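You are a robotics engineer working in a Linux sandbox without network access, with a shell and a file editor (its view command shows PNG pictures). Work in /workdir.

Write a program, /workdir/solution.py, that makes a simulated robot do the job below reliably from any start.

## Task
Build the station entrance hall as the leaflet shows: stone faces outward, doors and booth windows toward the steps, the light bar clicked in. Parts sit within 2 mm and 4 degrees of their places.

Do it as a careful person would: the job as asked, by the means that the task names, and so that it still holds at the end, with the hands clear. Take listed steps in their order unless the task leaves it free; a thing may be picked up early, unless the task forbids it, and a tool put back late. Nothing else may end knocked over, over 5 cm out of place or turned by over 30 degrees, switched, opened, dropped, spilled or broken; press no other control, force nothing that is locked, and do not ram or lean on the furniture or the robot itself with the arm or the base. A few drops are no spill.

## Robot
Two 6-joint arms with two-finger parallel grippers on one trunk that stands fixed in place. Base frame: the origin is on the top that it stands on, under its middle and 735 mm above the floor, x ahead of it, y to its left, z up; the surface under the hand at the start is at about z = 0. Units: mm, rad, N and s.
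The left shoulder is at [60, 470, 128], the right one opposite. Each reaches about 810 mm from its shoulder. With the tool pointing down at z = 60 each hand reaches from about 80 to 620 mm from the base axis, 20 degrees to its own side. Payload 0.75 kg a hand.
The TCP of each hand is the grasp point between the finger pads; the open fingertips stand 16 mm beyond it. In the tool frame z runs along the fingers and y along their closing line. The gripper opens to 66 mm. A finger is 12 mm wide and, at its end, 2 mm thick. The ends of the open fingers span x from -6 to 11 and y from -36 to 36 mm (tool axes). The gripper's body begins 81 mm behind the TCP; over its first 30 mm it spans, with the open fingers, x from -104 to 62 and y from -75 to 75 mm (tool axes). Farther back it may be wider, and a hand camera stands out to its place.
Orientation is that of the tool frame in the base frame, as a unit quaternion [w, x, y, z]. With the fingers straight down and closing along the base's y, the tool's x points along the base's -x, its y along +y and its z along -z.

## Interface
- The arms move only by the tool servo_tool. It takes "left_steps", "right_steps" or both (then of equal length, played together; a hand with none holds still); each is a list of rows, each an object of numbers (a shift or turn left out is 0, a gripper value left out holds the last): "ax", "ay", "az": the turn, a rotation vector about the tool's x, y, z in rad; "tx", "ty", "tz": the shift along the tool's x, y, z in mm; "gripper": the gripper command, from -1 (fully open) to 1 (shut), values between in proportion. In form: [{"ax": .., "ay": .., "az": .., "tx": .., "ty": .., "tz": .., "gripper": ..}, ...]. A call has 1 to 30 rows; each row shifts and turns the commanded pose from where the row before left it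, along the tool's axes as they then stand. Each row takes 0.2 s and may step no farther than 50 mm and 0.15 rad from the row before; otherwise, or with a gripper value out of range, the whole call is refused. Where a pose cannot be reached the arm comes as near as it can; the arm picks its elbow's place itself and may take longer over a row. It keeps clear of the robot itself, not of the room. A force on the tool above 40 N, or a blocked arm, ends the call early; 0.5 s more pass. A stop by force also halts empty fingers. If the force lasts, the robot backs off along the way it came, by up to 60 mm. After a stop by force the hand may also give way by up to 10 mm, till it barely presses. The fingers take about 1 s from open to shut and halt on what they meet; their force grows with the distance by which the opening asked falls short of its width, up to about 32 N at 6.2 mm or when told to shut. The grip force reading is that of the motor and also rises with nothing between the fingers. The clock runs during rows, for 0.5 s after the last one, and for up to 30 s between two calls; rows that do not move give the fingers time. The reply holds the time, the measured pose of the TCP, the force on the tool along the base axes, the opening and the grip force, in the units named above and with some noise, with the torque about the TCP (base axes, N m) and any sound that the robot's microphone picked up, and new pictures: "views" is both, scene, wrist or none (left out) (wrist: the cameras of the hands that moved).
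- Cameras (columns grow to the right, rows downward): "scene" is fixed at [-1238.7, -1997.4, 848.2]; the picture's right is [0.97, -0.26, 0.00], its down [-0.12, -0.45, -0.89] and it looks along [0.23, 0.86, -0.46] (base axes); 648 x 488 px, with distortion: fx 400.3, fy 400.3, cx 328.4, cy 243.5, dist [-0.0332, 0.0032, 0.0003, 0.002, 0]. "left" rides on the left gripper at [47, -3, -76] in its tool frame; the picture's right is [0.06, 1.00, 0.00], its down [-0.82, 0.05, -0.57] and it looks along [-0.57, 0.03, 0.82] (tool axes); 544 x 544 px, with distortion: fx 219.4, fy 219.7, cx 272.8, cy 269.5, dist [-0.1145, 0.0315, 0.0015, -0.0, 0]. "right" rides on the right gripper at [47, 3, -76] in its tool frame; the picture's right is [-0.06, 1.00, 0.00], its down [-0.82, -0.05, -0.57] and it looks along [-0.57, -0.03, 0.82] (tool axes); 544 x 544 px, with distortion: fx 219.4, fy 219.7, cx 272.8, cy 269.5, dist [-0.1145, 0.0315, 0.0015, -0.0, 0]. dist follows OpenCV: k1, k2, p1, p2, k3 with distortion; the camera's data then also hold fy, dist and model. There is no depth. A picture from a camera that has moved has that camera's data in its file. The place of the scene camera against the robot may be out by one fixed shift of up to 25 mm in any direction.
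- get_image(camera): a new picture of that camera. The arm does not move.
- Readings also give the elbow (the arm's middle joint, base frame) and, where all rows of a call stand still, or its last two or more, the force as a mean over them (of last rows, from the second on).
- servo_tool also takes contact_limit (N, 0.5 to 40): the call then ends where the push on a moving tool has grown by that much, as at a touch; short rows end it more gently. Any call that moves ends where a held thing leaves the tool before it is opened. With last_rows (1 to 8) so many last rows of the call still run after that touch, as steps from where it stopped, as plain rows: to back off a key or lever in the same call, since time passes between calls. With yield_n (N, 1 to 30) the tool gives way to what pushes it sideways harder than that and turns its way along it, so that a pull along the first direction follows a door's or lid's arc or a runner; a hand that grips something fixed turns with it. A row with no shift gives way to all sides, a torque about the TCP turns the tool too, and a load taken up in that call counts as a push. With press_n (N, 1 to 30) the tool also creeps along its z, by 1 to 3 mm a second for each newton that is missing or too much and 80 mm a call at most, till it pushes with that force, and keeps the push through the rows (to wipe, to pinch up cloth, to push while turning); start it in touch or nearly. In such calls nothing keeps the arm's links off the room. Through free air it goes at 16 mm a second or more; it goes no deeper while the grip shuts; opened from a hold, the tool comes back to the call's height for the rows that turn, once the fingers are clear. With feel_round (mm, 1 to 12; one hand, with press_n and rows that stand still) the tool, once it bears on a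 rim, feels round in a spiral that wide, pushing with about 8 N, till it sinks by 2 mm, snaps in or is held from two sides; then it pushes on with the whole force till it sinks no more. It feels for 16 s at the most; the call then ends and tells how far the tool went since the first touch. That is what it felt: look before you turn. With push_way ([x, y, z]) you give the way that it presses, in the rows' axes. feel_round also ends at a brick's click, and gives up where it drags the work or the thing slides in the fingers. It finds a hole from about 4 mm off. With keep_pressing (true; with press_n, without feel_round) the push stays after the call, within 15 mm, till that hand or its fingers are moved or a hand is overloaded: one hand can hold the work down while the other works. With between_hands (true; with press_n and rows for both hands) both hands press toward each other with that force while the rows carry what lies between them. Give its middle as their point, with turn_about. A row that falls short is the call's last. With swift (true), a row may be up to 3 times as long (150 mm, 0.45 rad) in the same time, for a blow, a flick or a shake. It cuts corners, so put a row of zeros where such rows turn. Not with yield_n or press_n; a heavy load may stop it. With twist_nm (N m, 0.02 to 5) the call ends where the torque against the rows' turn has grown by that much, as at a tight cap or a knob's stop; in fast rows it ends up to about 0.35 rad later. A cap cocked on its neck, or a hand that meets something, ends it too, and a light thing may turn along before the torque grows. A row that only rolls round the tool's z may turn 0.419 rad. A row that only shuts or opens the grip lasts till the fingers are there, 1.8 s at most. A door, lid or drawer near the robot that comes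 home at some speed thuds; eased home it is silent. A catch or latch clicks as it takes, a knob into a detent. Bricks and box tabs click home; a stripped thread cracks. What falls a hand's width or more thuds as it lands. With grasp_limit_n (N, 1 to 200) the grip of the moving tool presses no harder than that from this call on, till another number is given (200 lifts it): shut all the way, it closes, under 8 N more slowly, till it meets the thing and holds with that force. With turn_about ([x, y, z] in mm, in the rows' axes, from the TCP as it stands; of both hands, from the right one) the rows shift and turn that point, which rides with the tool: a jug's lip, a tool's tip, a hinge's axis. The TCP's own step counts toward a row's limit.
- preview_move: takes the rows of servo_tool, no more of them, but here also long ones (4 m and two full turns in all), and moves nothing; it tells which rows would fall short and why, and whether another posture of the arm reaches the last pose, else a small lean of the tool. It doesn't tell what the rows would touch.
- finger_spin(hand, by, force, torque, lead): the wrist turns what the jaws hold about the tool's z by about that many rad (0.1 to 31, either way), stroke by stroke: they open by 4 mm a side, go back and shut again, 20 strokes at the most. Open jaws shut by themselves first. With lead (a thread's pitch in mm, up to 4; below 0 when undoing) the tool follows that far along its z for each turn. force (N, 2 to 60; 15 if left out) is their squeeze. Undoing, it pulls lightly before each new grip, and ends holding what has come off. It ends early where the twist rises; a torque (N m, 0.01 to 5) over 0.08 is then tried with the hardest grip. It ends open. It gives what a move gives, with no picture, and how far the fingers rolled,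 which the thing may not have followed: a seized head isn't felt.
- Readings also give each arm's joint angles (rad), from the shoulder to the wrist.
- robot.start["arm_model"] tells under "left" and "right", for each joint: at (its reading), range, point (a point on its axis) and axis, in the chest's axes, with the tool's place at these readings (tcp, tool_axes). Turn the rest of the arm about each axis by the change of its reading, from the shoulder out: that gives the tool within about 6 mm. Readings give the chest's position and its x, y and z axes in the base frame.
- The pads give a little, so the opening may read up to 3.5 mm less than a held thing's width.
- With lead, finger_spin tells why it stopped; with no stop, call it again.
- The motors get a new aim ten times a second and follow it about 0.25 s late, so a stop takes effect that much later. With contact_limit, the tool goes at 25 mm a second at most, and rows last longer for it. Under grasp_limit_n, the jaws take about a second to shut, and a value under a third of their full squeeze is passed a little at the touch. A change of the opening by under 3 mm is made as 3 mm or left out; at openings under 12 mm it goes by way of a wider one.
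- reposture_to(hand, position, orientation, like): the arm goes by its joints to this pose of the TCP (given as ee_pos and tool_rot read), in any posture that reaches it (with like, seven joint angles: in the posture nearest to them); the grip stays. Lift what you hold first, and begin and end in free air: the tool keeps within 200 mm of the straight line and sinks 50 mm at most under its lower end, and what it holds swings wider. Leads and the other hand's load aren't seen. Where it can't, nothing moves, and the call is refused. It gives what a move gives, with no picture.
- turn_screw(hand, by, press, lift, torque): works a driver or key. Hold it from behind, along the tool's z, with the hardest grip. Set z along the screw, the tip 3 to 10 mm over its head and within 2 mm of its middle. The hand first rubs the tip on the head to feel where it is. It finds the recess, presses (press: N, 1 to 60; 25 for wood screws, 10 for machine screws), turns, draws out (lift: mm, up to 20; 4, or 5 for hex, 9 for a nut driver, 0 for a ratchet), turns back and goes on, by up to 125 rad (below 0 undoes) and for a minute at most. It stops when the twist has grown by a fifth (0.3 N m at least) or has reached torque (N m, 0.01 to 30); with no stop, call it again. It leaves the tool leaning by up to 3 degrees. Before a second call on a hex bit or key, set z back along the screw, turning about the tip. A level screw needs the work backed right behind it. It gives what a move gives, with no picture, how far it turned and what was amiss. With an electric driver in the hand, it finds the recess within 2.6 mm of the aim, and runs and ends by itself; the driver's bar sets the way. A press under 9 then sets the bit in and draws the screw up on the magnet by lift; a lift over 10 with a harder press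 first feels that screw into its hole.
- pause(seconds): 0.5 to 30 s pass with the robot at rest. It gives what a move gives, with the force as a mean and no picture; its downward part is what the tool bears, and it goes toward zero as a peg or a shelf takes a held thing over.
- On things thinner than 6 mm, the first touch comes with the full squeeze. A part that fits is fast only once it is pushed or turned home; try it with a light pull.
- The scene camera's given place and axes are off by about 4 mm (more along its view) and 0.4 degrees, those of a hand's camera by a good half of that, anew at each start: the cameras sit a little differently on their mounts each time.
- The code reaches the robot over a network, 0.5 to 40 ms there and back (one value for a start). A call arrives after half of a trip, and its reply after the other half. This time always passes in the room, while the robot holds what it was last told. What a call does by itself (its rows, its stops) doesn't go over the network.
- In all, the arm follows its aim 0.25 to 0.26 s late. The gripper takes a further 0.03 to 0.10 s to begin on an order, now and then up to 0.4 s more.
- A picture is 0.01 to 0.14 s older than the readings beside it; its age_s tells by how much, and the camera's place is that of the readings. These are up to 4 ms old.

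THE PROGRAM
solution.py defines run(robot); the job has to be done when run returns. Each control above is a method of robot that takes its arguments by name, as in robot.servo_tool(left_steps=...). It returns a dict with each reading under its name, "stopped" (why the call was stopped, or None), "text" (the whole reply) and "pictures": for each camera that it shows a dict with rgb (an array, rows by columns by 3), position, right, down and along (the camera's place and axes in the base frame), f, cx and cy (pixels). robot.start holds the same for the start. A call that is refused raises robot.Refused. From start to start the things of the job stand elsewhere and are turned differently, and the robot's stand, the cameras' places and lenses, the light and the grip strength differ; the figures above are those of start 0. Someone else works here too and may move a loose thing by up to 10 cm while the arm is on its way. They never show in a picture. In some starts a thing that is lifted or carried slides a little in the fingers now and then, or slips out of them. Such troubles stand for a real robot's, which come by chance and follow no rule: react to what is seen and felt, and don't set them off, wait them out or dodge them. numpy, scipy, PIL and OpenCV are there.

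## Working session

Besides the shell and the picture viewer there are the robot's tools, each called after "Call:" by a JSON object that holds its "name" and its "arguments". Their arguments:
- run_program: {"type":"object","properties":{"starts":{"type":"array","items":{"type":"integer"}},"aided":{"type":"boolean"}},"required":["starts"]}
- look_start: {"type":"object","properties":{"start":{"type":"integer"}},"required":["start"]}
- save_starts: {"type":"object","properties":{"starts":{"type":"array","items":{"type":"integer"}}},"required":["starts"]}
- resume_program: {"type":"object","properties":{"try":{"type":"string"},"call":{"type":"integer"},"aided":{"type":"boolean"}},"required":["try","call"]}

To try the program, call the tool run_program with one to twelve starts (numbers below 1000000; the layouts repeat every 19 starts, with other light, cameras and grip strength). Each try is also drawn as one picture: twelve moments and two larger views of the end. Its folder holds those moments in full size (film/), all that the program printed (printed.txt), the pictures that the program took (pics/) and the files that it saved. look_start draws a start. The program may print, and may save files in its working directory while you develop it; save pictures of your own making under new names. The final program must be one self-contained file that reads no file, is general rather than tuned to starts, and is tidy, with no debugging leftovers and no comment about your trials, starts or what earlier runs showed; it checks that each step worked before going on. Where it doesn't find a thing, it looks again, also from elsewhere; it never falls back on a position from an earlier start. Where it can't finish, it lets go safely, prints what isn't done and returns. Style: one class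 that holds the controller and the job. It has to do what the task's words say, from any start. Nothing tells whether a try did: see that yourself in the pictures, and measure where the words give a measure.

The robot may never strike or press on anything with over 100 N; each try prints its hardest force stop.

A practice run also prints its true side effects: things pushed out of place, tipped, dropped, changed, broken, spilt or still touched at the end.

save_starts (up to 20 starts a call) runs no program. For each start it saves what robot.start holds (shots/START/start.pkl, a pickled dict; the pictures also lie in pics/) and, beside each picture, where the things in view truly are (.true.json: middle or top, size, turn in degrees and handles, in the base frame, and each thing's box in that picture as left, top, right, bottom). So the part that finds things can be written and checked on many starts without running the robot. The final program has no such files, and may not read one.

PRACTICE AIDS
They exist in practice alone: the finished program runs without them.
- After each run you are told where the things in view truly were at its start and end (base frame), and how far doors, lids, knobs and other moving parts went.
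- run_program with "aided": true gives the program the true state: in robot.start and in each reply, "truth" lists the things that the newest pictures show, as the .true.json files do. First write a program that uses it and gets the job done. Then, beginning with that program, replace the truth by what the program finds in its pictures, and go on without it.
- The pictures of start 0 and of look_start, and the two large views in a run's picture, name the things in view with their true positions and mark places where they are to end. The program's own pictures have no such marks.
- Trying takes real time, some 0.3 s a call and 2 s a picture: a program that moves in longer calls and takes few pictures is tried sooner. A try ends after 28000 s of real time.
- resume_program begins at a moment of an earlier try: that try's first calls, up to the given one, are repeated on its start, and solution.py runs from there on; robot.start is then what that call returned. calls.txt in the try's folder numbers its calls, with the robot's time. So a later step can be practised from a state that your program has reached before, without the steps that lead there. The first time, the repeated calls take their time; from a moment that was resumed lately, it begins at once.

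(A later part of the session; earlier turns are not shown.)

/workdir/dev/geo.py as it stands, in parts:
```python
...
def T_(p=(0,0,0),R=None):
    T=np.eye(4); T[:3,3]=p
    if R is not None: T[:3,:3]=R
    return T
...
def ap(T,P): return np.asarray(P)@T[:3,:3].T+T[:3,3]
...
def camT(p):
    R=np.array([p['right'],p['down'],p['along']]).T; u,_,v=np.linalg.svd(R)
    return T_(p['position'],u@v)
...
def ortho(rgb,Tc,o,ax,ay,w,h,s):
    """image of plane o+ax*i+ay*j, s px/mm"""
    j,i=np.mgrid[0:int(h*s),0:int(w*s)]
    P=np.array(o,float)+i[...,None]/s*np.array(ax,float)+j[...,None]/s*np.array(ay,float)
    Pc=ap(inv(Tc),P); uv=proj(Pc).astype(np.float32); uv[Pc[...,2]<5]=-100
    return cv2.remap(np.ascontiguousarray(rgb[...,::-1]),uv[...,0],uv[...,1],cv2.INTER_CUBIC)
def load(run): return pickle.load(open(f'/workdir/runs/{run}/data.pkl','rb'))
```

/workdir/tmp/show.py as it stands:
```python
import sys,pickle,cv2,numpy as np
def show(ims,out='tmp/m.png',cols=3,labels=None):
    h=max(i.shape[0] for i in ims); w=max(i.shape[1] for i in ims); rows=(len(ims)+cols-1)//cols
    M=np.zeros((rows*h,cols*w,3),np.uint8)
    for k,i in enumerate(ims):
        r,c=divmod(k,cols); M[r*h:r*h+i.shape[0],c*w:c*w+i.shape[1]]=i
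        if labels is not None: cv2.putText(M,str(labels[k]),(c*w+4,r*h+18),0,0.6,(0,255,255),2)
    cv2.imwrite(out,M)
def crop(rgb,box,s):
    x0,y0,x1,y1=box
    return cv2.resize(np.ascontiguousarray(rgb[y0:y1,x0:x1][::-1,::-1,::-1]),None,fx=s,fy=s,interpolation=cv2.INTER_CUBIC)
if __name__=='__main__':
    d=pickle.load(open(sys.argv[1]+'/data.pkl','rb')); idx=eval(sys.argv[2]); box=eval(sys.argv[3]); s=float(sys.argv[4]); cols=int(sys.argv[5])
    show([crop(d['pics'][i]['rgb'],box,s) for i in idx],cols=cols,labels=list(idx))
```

View /workdir/tmp/m.png

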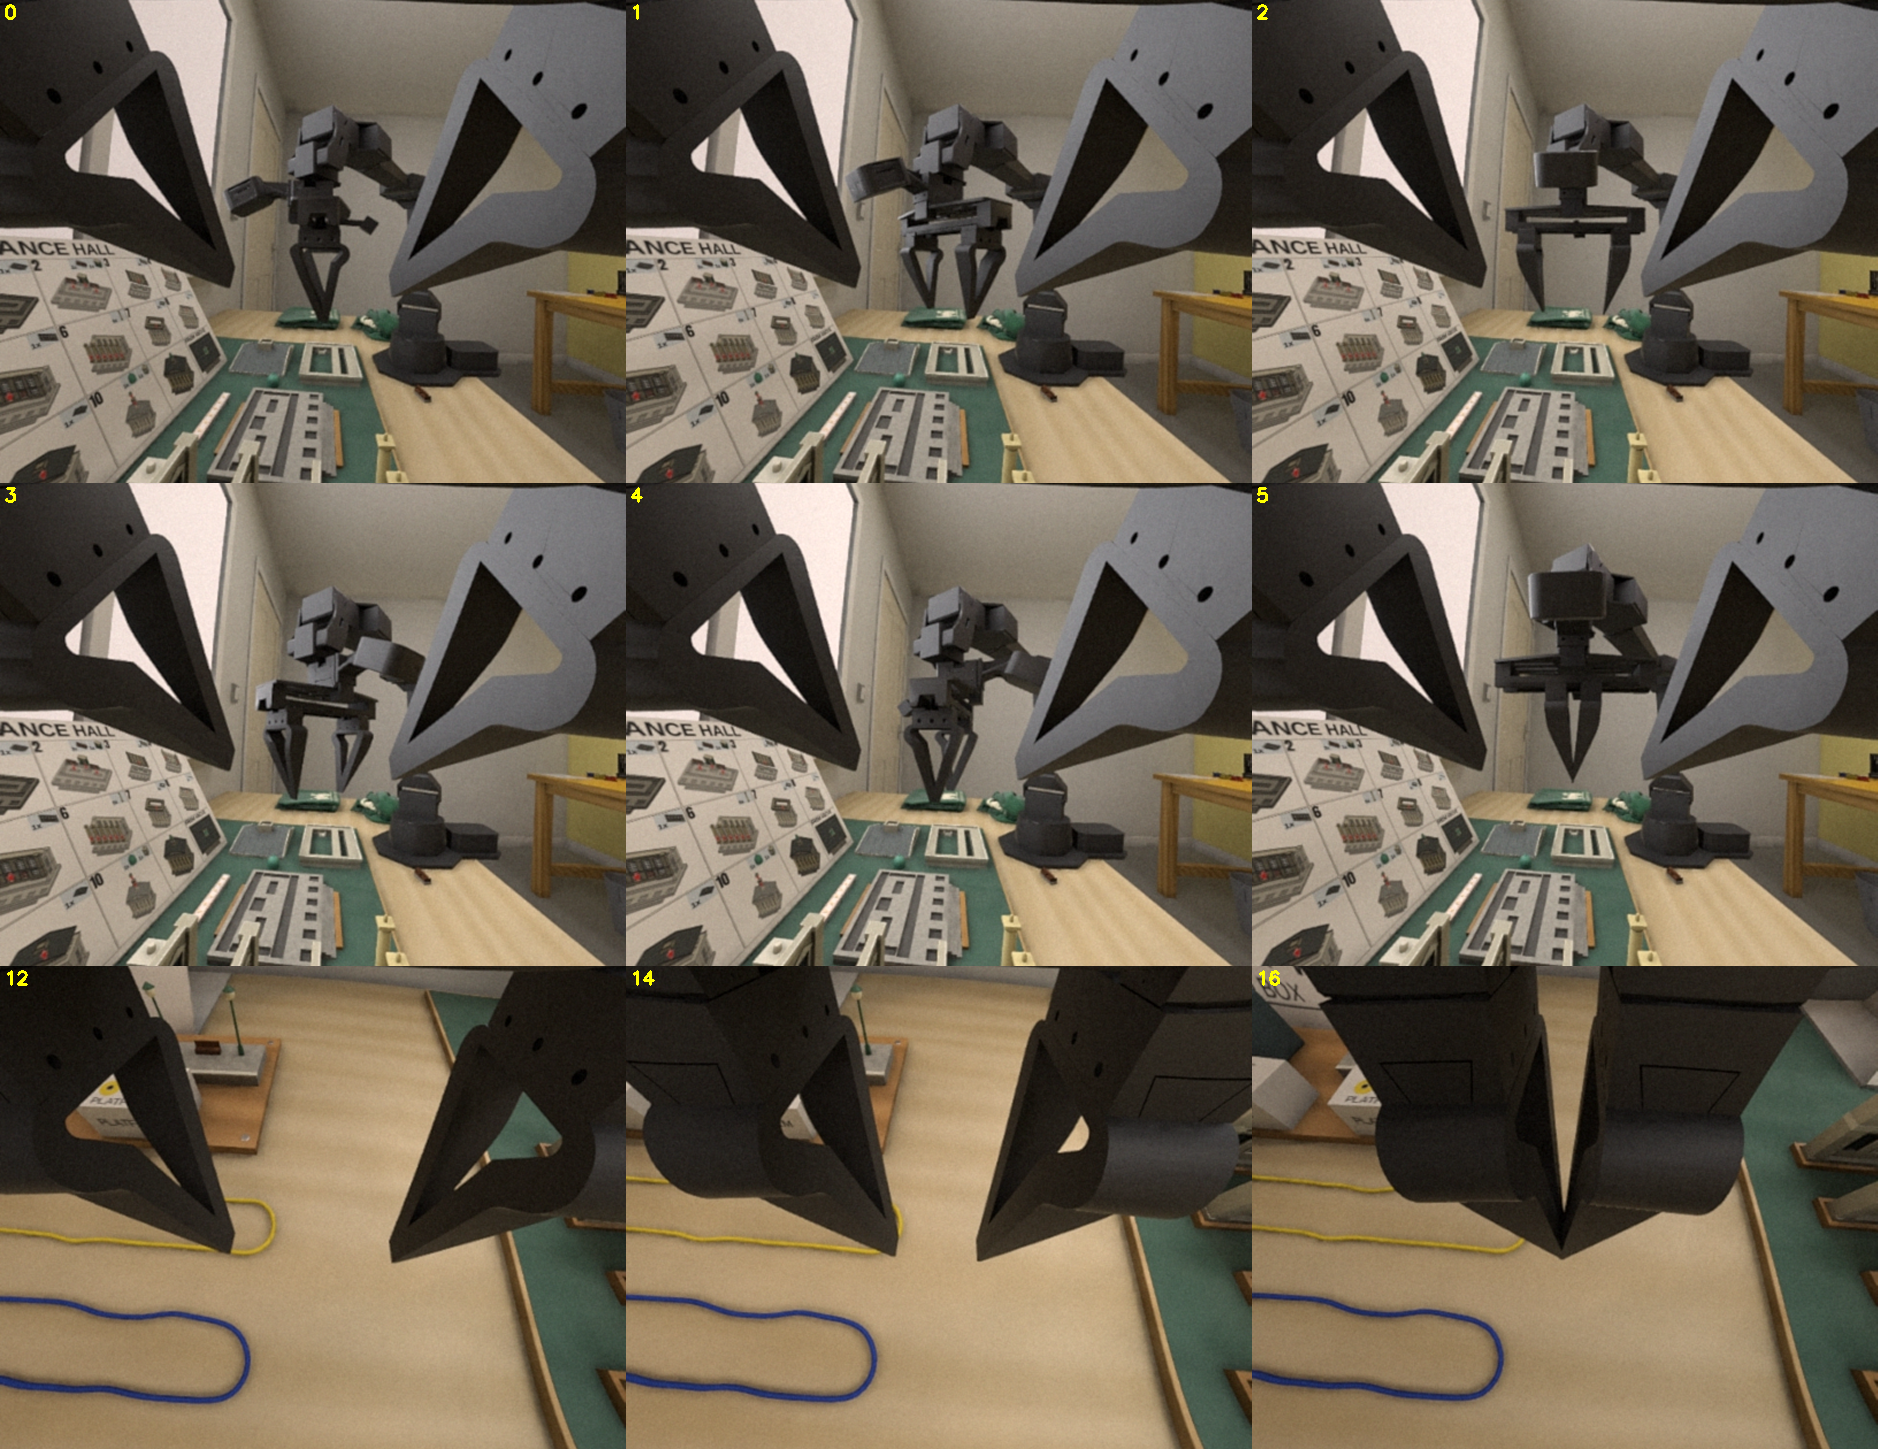

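```bash
cd /workdir && cat > tmp/hand.py <<'E'
import sys; sys.path[:0]=['dev','tmp']
from kin import *
from show import show
d=load('007_start18'); ims=[]
for j,(ax,ay) in ((0,(0,2)),(2,(1,2)),(5,(1,2)),(6,(0,2))):
    p=d['pics'][j]; T=T_(*p['other']); s=3
    e=np.eye(3); o=ap(T,-130*e[ax]-230*e[ay])
    im=ortho((255*(p['rgb']/255)**.6).astype(np.uint8),camT(p),o,T[:3,ax],T[:3,ay],260,280,s)
    for v in range(-120,130,20): cv2.line(im,((v+130)*s,0),((v+130)*s,840),(0,0,200) if v==0 else (120,120,120)); cv2.putText(im,str(v),((v+130)*s-12,12),0,.4,(0,255,255))
    for v in range(-220,50,20): cv2.line(im,(0,(v+230)*s),(780,(v+230)*s),(0,0,200) if v==0 else (120,120,120)); cv2.putText(im,str(v),(0,(v+230)*s),0,.4,(0,255,255))
    ims.append(im)
show(ims[2:],cols=2)
E
python3 tmp/hand.py
```

```text
(no output)
```

View /workdir/tmp/m.png

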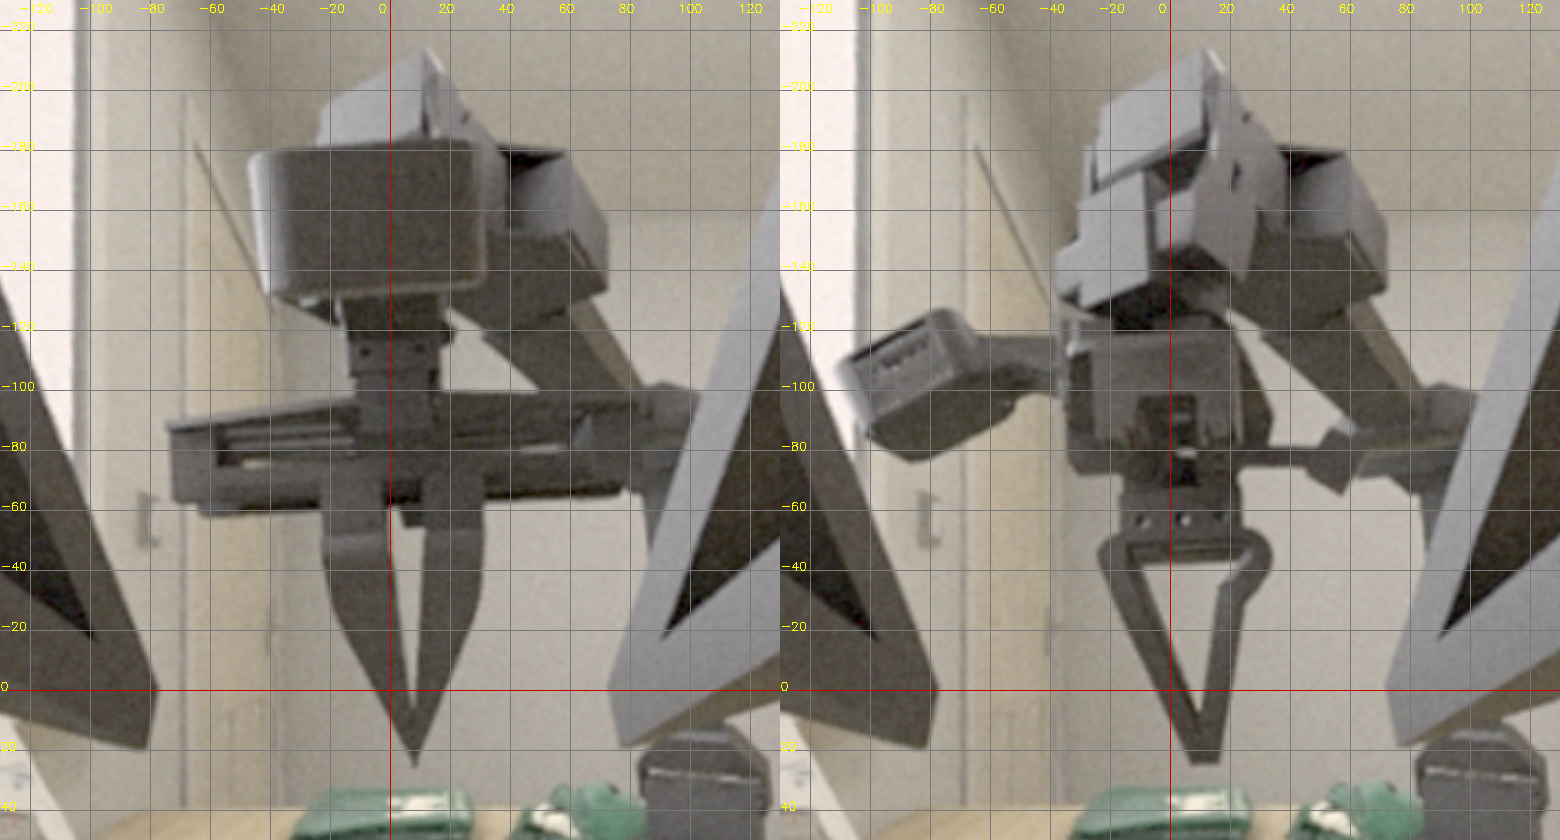

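```bash
cd /workdir; ls -la . dev tmp runs; wc -l dev/*.py
```

```text
.:
total 40
drwxr-xr-x  8 agent agent 4096 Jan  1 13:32 .
drwxr-xr-x 22 root  root  4096 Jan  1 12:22 ..
drwxr-xr-x  3 agent agent 4096 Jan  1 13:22 dev
drwxr-xr-x  2 agent agent 4096 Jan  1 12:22 pics
drwxr-xr-x  9 agent agent 4096 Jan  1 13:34 runs
drwxr-xr-x 21 agent agent 4096 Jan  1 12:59 shots
-rw-r--r--  1 agent agent 1021 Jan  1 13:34 solution.py
drwxr-xr-x  3 agent agent 4096 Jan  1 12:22 start0
drwxr-xr-x  2 agent agent 4096 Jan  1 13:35 tmp

dev:
total 36
drwxr-xr-x 3 agent agent 4096 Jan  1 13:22 .
drwxr-xr-x 8 agent agent 4096 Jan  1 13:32 ..
drwxr-xr-x 2 agent agent 4096 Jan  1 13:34 __pycache__
-rw-r--r-- 1 agent agent 3017 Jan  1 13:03 ex.py
-rw-r--r-- 1 agent agent 1703 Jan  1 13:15 geo.py
-rw-r--r-- 1 agent agent 1238 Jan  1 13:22 kin.py
-rw-r--r-- 1 agent agent 1584 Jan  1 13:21 parts.py
-rw-r--r-- 1 agent agent 6908 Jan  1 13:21 shapes.py

runs:
total 36
drwxr-xr-x 9 agent agent 4096 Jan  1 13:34 .
drwxr-xr-x 8 agent agent 4096 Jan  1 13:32 ..
drwxr-xr-x 3 agent agent 4096 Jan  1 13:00 002_start1
drwxr-xr-x 4 agent agent 4096 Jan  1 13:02 003_start0
drwxr-xr-x 4 agent agent 4096 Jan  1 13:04 004_start6
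drwxr-xr-x 4 agent agent 4096 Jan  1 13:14 005_start0
drwxr-xr-x 4 agent agent 4096 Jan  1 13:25 006_start10
drwxr-xr-x 4 agent agent 4096 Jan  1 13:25 006_start18
drwxr-xr-x 4 agent agent 4096 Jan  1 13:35 007_start18

tmp:
total 4280
drwxr-xr-x 2 agent agent    4096 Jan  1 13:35 .
drwxr-xr-x 8 agent agent    4096 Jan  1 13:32 ..
-rw-r--r-- 1 agent agent    2330 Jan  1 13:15 ba.py
-rw-r--r-- 1 agent agent    2394 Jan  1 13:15 ba2.py
-rw-r--r-- 1 agent agent   72548 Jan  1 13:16 ba_004_start6.pkl
-rw-r--r-- 1 agent agent   64403 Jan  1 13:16 ba_005_start0.pkl
-rw-r--r-- 1 agent agent    1422 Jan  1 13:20 bias.py
-rw-r--r-- 1 agent agent    1375 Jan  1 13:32 bl.py
-rw-r--r-- 1 agent agent    1699 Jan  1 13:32 cal.py
-rw-r--r-- 1 agent agent     915 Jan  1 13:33 cal2.py
-rw-r--r-- 1 agent agent   67170 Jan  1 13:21 fitall.pkl
-rw-r--r-- 1 agent agent    5545 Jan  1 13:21 fitall.py
-rw-r--r-- 1 agent agent     731 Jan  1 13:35 hand.py
-rw-r--r-- 1 agent agent    1335 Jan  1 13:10 kin0.py
-rw-r--r-- 1 agent agent    1798 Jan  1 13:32 loc6.py
-rw-r--r-- 1 agent agent   23933 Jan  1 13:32 loc_006_start10.pkl
-rw-r--r-- 1 agent agent   23933 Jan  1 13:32 loc_006_start18.pkl
-rw-r--r-- 1 agent agent 1567386 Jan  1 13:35 m.png
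-rw-r--r-- 1 agent agent 1736215 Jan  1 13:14 m1.png
-rw-r--r-- 1 agent agent     768 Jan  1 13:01 mont.py
-rw-r--r-- 1 agent agent    1058 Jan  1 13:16 or1.py
-rw-r--r-- 1 agent agent    1080 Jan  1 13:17 or2.py
-rw-r--r-- 1 agent agent     863 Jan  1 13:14 show.py
-rw-r--r-- 1 agent agent  462883 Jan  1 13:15 tracks_004_start6.pkl
-rw-r--r-- 1 agent agent  279657 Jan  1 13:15 tracks_005_start0.pkl
   52 dev/ex.py
   32 dev/geo.py
   20 dev/kin.py
   19 dev/parts.py
  110 dev/shapes.py
  233 total
```

```bash
cd /workdir; cat dev/ex.py dev/geo.py dev/kin.py
```

```text
"""exploration helper: tracks commanded pose, logs everything"""
import numpy as np, pickle
from scipy.spatial.transform import Rotation as Rot
def quat2R(q): return Rot.from_quat([q[1],q[2],q[3],q[0]]).as_matrix()
def rv(v): return Rot.from_rotvec(v).as_matrix()
DOWN=np.diag([-1.,1,-1])
def tool(yaw=0,pitch=0,roll=0):
    """yaw about z; pitch>0: fingers point forward (camera looks more level); degrees"""
    r=np.radians
    return rv([0,0,r(yaw)])@rv([r(roll),0,0])@rv([0,-r(pitch),0])@DOWN
class C:
    def __init__(s,robot):
        s.r=robot; s.last=robot.start; s.log=[]; s.pics=[]
        s.cmd={h:s.pose(h) for h in('left','right')}
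    def pose(s,h): return np.array(s.last[h+'_ee_pos']),quat2R(s.last[h+'_tool_rot'])
    def rows(s,p0,R0,p1,R1,step=30,astep=0.12):
        v=Rot.from_matrix(R0.T@R1).as_rotvec()
        n=int(max(1,np.ceil(np.linalg.norm(p1-p0)/step),np.ceil(np.linalg.norm(v)/astep)))
        out=[];R=R0
        for i in range(n):
            t=R.T@(p1-p0)/n; a=v/n
            out.append(dict(tx=t[0],ty=t[1],tz=t[2],ax=a[0],ay=a[1],az=a[2]))
            R=R@rv(a)
        return [{k:float(v) for k,v in r.items()} for r in out]
    def rec(s,h,kind):
        s.log.append(dict(h=h,kind=kind,cmd=s.cmd[h],rep={k:v for k,v in s.last.items() if k not in('pictures','text')}))
    def go(s,h,p,R=None,step=30,quiet=False,grip=None,**kw):
        p0,R0=s.cmd[h]; p=np.array(p,float)
        if R is None: R=R0
        rows=s.rows(p0,R0,p,R,step)
        if grip is not None: rows[0]['gripper']=grip
        for i in range(0,len(rows),30):
            s.last=s.r.servo_tool(**{h+'_steps':rows[i:i+30]},**kw)
        s.cmd[h]=(p,R); s.rec(h,'go')
        p1,R1=s.pose(h)
        if not quiet or s.last['stopped']: print('go',h,p.round(1),'err',np.round(p1-p,1),np.round(np.degrees(Rot.from_matrix(R1@R.T).as_rotvec()),1),s.last['stopped'],s.last[h+'_contact_force'],s.last['clock'])
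        if s.last['stopped']: s.cmd[h]=(p1,R1)
    def grip(s,h,g,**kw):
        s.last=s.r.servo_tool(**{h+'_steps':[{'gripper':g}]},**kw); s.rec(h,'grip')
        print('grip',h,g,s.last[h+'_grip_width'],s.last[h+'_gripper_force'],s.last['stopped'])
    def snap(s,h,tag=''):
        r=s.r.get_image(camera=h); p=dict(r['pictures'][h]); p['hand']=h; p['tag']=tag
        p['q']=s.last.get(h+'_joint angles'); p['tcp']=s.pose(h); p['width']=s.last[h+'_grip_width']; p['truth']=r.get('truth')
        s.pics.append(p); return p
    def look(s,h,target,dist,R,tag='',u=0.,v=-0.35):
        """put the camera so that target is seen at normalised image coords u,v at depth dist"""
        p0=s.r.start['pictures'][h]; t0=np.array(s.r.start[h+'_ee_pos']); R0=quat2R(s.r.start[h+'_tool_rot'])
        Rc=R0.T@np.array([p0['right'],p0['down'],p0['along']]).T; tc=R0.T@(p0['position']-t0)
        p=np.array(target,float)-R@(tc+Rc@np.array([u,v,1])*dist)
        s.go(h,p,R,quiet=True); return s.snap(h,tag)
    def save(s):
        pickle.dump(dict(log=s.log,pics=s.pics,start=s.r.start),open('data.pkl','wb'))
import numpy as np, cv2, pickle
from scipy.spatial.transform import Rotation as Rot
np.set_printoptions(precision=2,suppress=True,linewidth=170)
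def rv(v): return Rot.from_rotvec(v).as_matrix()
def T_(p=(0,0,0),R=None):
    T=np.eye(4); T[:3,3]=p
    if R is not None: T[:3,:3]=R
    return T
def inv(T): return T_(-T[:3,:3].T@T[:3,3],T[:3,:3].T)
def ap(T,P): return np.asarray(P)@T[:3,:3].T+T[:3,3]
def ex6(x): return T_(x[:3],rv(x[3:]))
def lg6(T): return np.r_[T[:3,3],Rot.from_matrix(T[:3,:3]).as_rotvec()]
def deg6(T): x=lg6(T); return np.r_[x[:3],np.degrees(x[3:])]
def camT(p):
    R=np.array([p['right'],p['down'],p['along']]).T; u,_,v=np.linalg.svd(R)
    return T_(p['position'],u@v)
K0=np.array([219.4,219.7,272.8,269.5,-0.1145,0.0315,0.0015,0.0])
def proj(Pc,K=K0):
    z=np.maximum(Pc[...,2],1e-3); x=Pc[...,0]/z; y=Pc[...,1]/z; r=np.minimum(x*x+y*y,9); g=1+r*(K[4]+K[5]*r)
    return np.stack([K[0]*(x*g+2*K[6]*x*y+K[7]*(r+2*x*x))+K[2],K[1]*(y*g+K[6]*(r+2*y*y)+2*K[7]*x*y)+K[3]],-1)
def unproj(uv,K=K0):
    uv=np.asarray(uv,float); d=(uv-K[2:4])/K[:2]; x=d.copy()
    for _ in range(25):
        e=(proj(np.concatenate([x,np.ones_like(x[...,:1])],-1),K)-uv)/K[:2]; x-=e*0.9
    return np.concatenate([x,np.ones_like(x[...,:1])],-1)
def ortho(rgb,Tc,o,ax,ay,w,h,s):
    """image of plane o+ax*i+ay*j, s px/mm"""
    j,i=np.mgrid[0:int(h*s),0:int(w*s)]
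    P=np.array(o,float)+i[...,None]/s*np.array(ax,float)+j[...,None]/s*np.array(ay,float)
    Pc=ap(inv(Tc),P); uv=proj(Pc).astype(np.float32); uv[Pc[...,2]<5]=-100
    return cv2.remap(np.ascontiguousarray(rgb[...,::-1]),uv[...,0],uv[...,1],cv2.INTER_CUBIC)
def load(run): return pickle.load(open(f'/workdir/runs/{run}/data.pkl','rb'))
from geo import *
SIDE_SIGN={'left':1,'right':-1}
L1,L2,L3,A0=305.94,300.,199.73,np.arctan2(60,300)
def Rz(a): c,s=np.cos(a),np.sin(a); return np.array([[c,-s,0],[s,c,0],[0,0,1]])
def Ry(a): c,s=np.cos(a),np.sin(a); return np.array([[c,0,s],[0,1,0],[-s,0,c]])
def qread(h,q):
    q=np.delete(np.array(q,float),2); return q*([-1,1,1,-1,1,-1] if h=='left' else 1)
def chain(h,q):
    S=np.array([60,470*SIDE_SIGN[h],128.]); R1=Rz(q[0]); R2=R1@Ry(q[1]); E=S+R2@[59.75,0,300.03]; R3=R2@Ry(q[2]); W=E+R3[:,2]*L2
    R4=R3@Rz(q[3]); R5=R4@Ry(q[4]); R=R5@Rz(q[5])
    return T_(W+R[:,2]*L3,R),np.array([S,S,E,W,W,W]),np.array([R1[:,2],R1[:,1],R1[:,1],R3[:,2],R4[:,1],R[:,2]])
def fk(h,q): return chain(h,q)[0]
def jac(h,q):
    T,P,A=chain(h,q); return np.vstack([np.cross(A,T[:3,3]-P).T,A.T])
def ik(h,T):
    W=T[:3,3]-L3*T[:3,2]-[60,470*SIDE_SIGN[h],128.]; r=np.hypot(W[0],W[1]); c=(r*r+W[2]**2-L1**2-L2**2)/(2*L1*L2)
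    if abs(c)>1: return None
    g=np.arccos(c); a0=np.arctan2(59.75,300.03); q1=np.arctan2(W[1],W[0]); q2=np.arctan2(r,W[2])-np.arctan2(L2*np.sin(g),L1+L2*c)-a0; q3=g+a0
    M=(Rz(q1)@Ry(q2+q3)).T@T[:3,:3]
    return np.array([q1,q2,q3,np.arctan2(M[1,2],M[0,2]),np.arccos(np.clip(M[2,2],-1,1)),np.arctan2(M[2,1],-M[2,0])])
```

```bash
cd /workdir; cat dev/shapes.py dev/parts.py
```

```text
import numpy as np
from scipy.spatial import ConvexHull
from geo import *

def box(x0,x1,y0,y1,z0,z1,m): return np.array([(x,y,z) for x in(x0,x1) for y in(y0,y1) for z in(z0,z1)],float),m
def block(w,d,z0,z1,m,x=0,y=0): return box(x-w/2,x+w/2,y-d/2,y+d/2,z0,z1,m)
def lathe(rings,m,n=16):
    a=(np.arange(n)+.5)*2*np.pi/n
    return np.vstack([np.c_[r*np.cos(a),r*np.sin(a),np.full(n,z)] for r,z in rings]),m
def slab(w,d,z0,z1,m,holes):
    ys=sorted({-d/2,d/2}|{h[3]+s*h[1]/2 for h in holes for s in(-1,1)}); out=[]
    for y0,y1 in zip(ys,ys[1:]):
        xs=[-w/2]+sorted(h[2]+s*h[0]/2 for h in holes if abs((y0+y1)/2-h[3])<h[1]/2 for s in(-1,1))+[w/2]
        out+=[box(a,b,y0,y1,z0,z1,m) for a,b in zip(xs[::2],xs[1::2])]
    return out

class Shape:
    def __init__(s,solids,step=2.5):
        planes=[];starts=[];mats=[];E=[];s.solids=solids;s.edges=[]
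        for V,m in solids:
            h=ConvexHull(V); eq,face=np.unique(h.equations.round(5),axis=0,return_inverse=True)
            starts.append(len(planes)); planes+=list(eq); mats+=[m]*len(eq)
            for i,(tri,nb) in enumerate(zip(h.simplices,h.neighbors)):
                for k,j in enumerate(nb):
                    if i<j and face[i]!=face[j]:
                        a,b=V[np.delete(tri,k)]; L=np.linalg.norm(b-a); n=max(1,int(L/step))
                        for t in (np.arange(n)+.5)/n: E.append(np.r_[a+t*(b-a),(b-a)/L,eq[face[i],:3],eq[face[j],:3],len(s.edges)])
                        s.edges.append((a,b,m))
        s.planes=np.array(planes,np.float32); s.starts=np.array(starts); s.mats=np.array(mats)
        s.owner=np.repeat(np.arange(len(starts)),np.diff(np.r_[starts,len(planes)]))
        E=np.array(E); V=np.vstack([v for v,_ in solids]); s.lo,s.hi=V.min(0),V.max(0); s.V=V
        s.mid=(s.lo+s.hi)/2; s.rad=np.linalg.norm(V-s.mid,axis=1).max()
        n1,n2=E[:,6:9],E[:,9:12]
        a,b=s.depth(E[:,:3]+.15*(n1-.6*n2))>0,s.depth(E[:,:3]+.15*(n2-.6*n1))>0
        E=E[(a|b)]
        s.pts,s.dirs,s.n1,s.n2,s.eid=E[:,:3],E[:,3:6],E[:,6:9],E[:,9:12],E[:,12].astype(int)
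    def depth(s,P):
        """signed distance (lower bound) of points to the surface; below 0 inside"""
        return np.maximum.reduceat(P.astype(np.float32)@s.planes[:,:3].T+s.planes[:,3],s.starts,1).min(1)
    def cast(s,o,D):
        den=D.astype(np.float32)@s.planes[:,:3].T; den[den==0]=1e-9
        t=-(s.planes[:,:3]@o+s.planes[:,3]).astype(np.float32)/den
        tin=np.where(den<0,t,-np.inf); a=np.maximum.reduceat(tin,s.starts,1); b=np.minimum.reduceat(np.where(den>0,t,np.inf),s.starts,1)
        a[(a>b)|(a<=0)]=np.inf; k=a.argmin(1)
        return a[np.arange(len(D)),k],np.where(s.owner==k[:,None],tin,-np.inf).argmax(1)

def cast(bodies,o,D):
    """bodies: list of (shape,T); D unit rays -> distance, body index, material, normal"""
    t=np.full(len(D),np.inf); who=np.full(len(D),-1); mat=np.zeros(len(D),int); N=np.zeros((len(D),3))
    for i,(sh,T) in enumerate(bodies):
        ol=T[:3,:3].T@(o-T[:3,3]); Dl=D@T[:3,:3]
        with np.errstate(divide='ignore',invalid='ignore'):
            a,b=(sh.lo-ol)/Dl,(sh.hi-ol)/Dl
        near,far=np.minimum(a,b).max(1),np.maximum(a,b).min(1)
        k=np.flatnonzero((near<=far)&(far>0)&(near<t))
        for k in np.array_split(k,1+len(k)*len(sh.planes)//2000000) if len(k) else []:
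            ti,pl=sh.cast(ol,Dl[k]); ok=ti<t[k]; k,pl=k[ok],pl[ok]
            t[k]=ti[ok]; who[k]=i; mat[k]=sh.mats[pl]; N[k]=sh.planes[pl,:3]@T[:3,:3].T
    return t,who,mat,N

# materials: colour of a face that looks up
ANY,HIDE,MAT,TABLE,PLY,PAVE,PIT,STONE,WHITE,CREAM,SAND,SLATE,BROWN,GREEN,TEAL,GLASS,LED,ORANGE,DARK,RED,WOOD=range(21)
COL=np.array([(0,0,0),(0,0,0),(70,108,92),(185,170,130),(165,145,100),(160,166,160),(85,90,88),(170,175,160),(200,208,198),(200,200,165),(190,185,125),(85,98,100),
  (105,70,52),(35,75,40),(75,145,115),(25,32,36),(250,252,250),(240,190,120),(40,42,42),(120,45,25),(165,130,80)],float)
def shade(mat,N): return COL[mat]*(0.55+0.45*np.clip(N[:,2],-0.4,1))[:,None]

def samples(bodies,i,Tc,K=K0,d=1.0):
    """visible edge points of body i: index, pixel, image normal, expected contrast"""
    sh,T=bodies[i]; Tm=inv(Tc)@T; P=ap(Tm,sh.pts); f1=((sh.n1@Tm[:3,:3].T)*P).sum(1)<0; f2=((sh.n2@Tm[:3,:3].T)*P).sum(1)<0
    sharp=(sh.n1*sh.n2).sum(1)<0.8; uv=proj(P,K)
    k=np.flatnonzero(((f1!=f2)|(f1&sharp))&(P[:,2]>10)&(uv.min(1)>5)&(uv.max(1)<538))
    P,uv=P[k],uv[k]; dr=sh.dirs[k]@Tm[:3,:3].T; tg=proj(P+dr*.2,K)-uv; L=np.linalg.norm(tg,axis=1); n=np.c_[-tg[:,1],tg[:,0]]/(L[:,None]+1e-9)
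    side=np.cross(P,dr); side/=np.linalg.norm(side,axis=1)[:,None]+1e-9
    side*=(d*.2/((proj(P+side*.2,K)-uv)*n).sum(1))[:,None]
    D=np.vstack([P-side,P+side,P]); dist=np.linalg.norm(D,axis=1); m=len(k)
    t,who,mat,N=cast(bodies,Tc[:3,3],(D/dist[:,None])@Tc[:3,:3].T)
    c=shade(mat,N); A,B,C=slice(0,m),slice(m,2*m),slice(2*m,None)
    ok=(t[C]>dist[C]-0.6)&(mat[A]!=HIDE)&(mat[B]!=HIDE)&((who[A]==i)|(who[B]==i))&(L*P[:,2]/K[0]>.05)
    ok&=np.minimum(t[A],t[B])>dist[C]-12
    dc=c[B]-c[A]; known=(mat[A]!=ANY)&(mat[B]!=ANY)
    ok&=(np.abs(dc).max(1)>12)
    return k[ok],uv[ok],n[ok],(dc*known[:,None])[ok]

def pick(img,uv):
    uv=uv.astype(np.float32); return cv2.remap(img,uv[...,0],uv[...,1],cv2.INTER_CUBIC,borderMode=cv2.BORDER_REPLICATE)
def peaks(img,uv,n,dc,reach,top=4):
    """candidate edge offsets along each normal and their strength"""
    o=np.arange(-reach-1.5,reach+1.6,.5); tg=np.c_[n[:,1],-n[:,0]]
    pr=sum(pick(img,uv[:,None]+o[None,:,None]*n[:,None]+s*tg[:,None]) for s in(-1,0,1))/3
    pr=(np.maximum(pr,0)/255)**2.2
    hi,lo=pr[:,3:]+pr[:,2:-1],pr[:,1:-2]+pr[:,:-3]; g=hi-lo; o=o[1:-2]+.25
    gain=58*((hi+lo).mean(2)/4+.004)**-.545
    L=np.linalg.norm(dc,axis=1); mag=np.linalg.norm(g,axis=2)
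    r=np.where(L[:,None]>45,np.einsum('nkc,nc->nk',g,dc/(L[:,None]+1e-9)),mag)
    a,b,c=r[:,:-2],r[:,1:-1],r[:,2:]; st=b*gain[:,1:-1]; st=np.where((b>a)&(b>=c)&(st>5),st,0)
    off=o[1:-1]+.25*(a-c)/np.minimum(a-2*b+c,-1e-6)
    k=np.argsort(-st,1)[:,:top]; st=np.take_along_axis(st,k,1)
    return np.where(st>0,np.take_along_axis(off,k,1),0),st
def match(off,st,pred,sig):
    """soft choice among the candidates -> residual, weight"""
    e=off-pred[:,None]; w=np.minimum(st,60)**1.5*np.exp(-.5*(e/sig)**2); S=w.sum(1)
    return (w*e).sum(1)/(S+1e-9),S/(S+40)
def draw(rgb,bodies,Tc,idx,box=(0,0,544,544),s=2,K=K0):
    x0,y0,x1,y1=[int(v) for v in box]
    im=cv2.resize(np.ascontiguousarray(rgb[y0:y1,x0:x1,::-1]),None,fx=s,fy=s,interpolation=cv2.INTER_CUBIC)
    for i in idx:
        k,uv,n,dc=samples(bodies,i,Tc,K)
        for p in ((uv-[x0,y0]+.5)*s-.5).round().astype(int):
            if 0<=p[0]<im.shape[1] and 0<=p[1]<im.shape[0]: im[p[1],p[0]]=(0,0,255) if s<2.5 else im[p[1],p[0]]; cv2.circle(im,tuple(int(v) for v in p),1,(0,0,255),-1) if s>=2.5 else 0
    return np.ascontiguousarray(im[::-1,::-1])
from shapes import *
PH=12; SD=4
def sockets(c=.4):
    S=[(174,14,0,50.1),(174,14,0,-14.2),(46,12,0,18)][:2]+[(12,46,s*80.3,18) for s in(-1,1)]+[(36,14,s*44.1,18) for s in(-1,1)]+[(30,18,0,30)]+[(16,16,(k-2.5)*32.12,-48.3) for k in range(6)]
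    return [(w+2*c,d+2*c,x,y) for w,d,x,y in S]
PLATE=Shape(slab(189,127,-SD,0,PAVE,sockets())+[block(189,127,-PH,-SD,PIT)])
COLUMN=Shape([block(16,16,0,4,SAND),lathe([(6,4),(5,96)],SAND),block(16,16,97,100,SAND),lathe([(2,100),(2,105),(1,106)],SAND,8)])
WALL=Shape([block(174,14,0,4,PAVE),block(150,5,4,100,STONE)]+[block(14,14,4,100,STONE,x=s*80) for s in(-1,1)])
SIDE=Shape([block(46,12,0,4,PAVE),block(46,5,4,100,STONE)])
FRAME=Shape(slab(187,125,18,22,WHITE,[(180,118,0,0)])+slab(177,115,0,18,STONE,[(146,48,0,18),(146,15,0,-30)]))
def gable(w,d,z0,z1,z2,m): return np.array([(x,y,z) for y in(-d/2,d/2) for x,z in((-w/2,z0),(w/2,z0),(-w/2,z1),(w/2,z1),(0,z2))],float),m
ROOF=Shape([gable(179,117,0,5,28,SLATE),block(32,32,20,40,STONE)]+slab(32,32,40,44,STONE,[(25,25,0,0)]))
TURRET=Shape([block(24,24,0,35,STONE),block(28,28,35,38,WHITE),lathe([(3,38),(3,43),(2,44)],STONE,8)])
DOME=Shape([lathe([(12,0),(12,12),(11,16.6),(8.5,20.5),(4.6,23),(1.5,24)],TEAL),lathe([(1.5,24),(.3,30)],TEAL,6)])
BOOTH=Shape([block(30,18,0,33,GREEN),block(32,20,33,36,WHITE)])
BENCH=Shape([block(36,14,0,4,PIT),block(36,12,4,8,BROWN),block(36,3,8,17,BROWN)])
BAR=Shape([block(140,12,0,8,LED)])
GROUND=Shape([box(-500,900,-1200,1200,-10,0,TABLE),box(185,640,-570,200,0,9,MAT)],step=500)
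def pose(x,y,z,yaw=-90): return T_((x,y,z),rv([0,0,np.radians(yaw)]))
```

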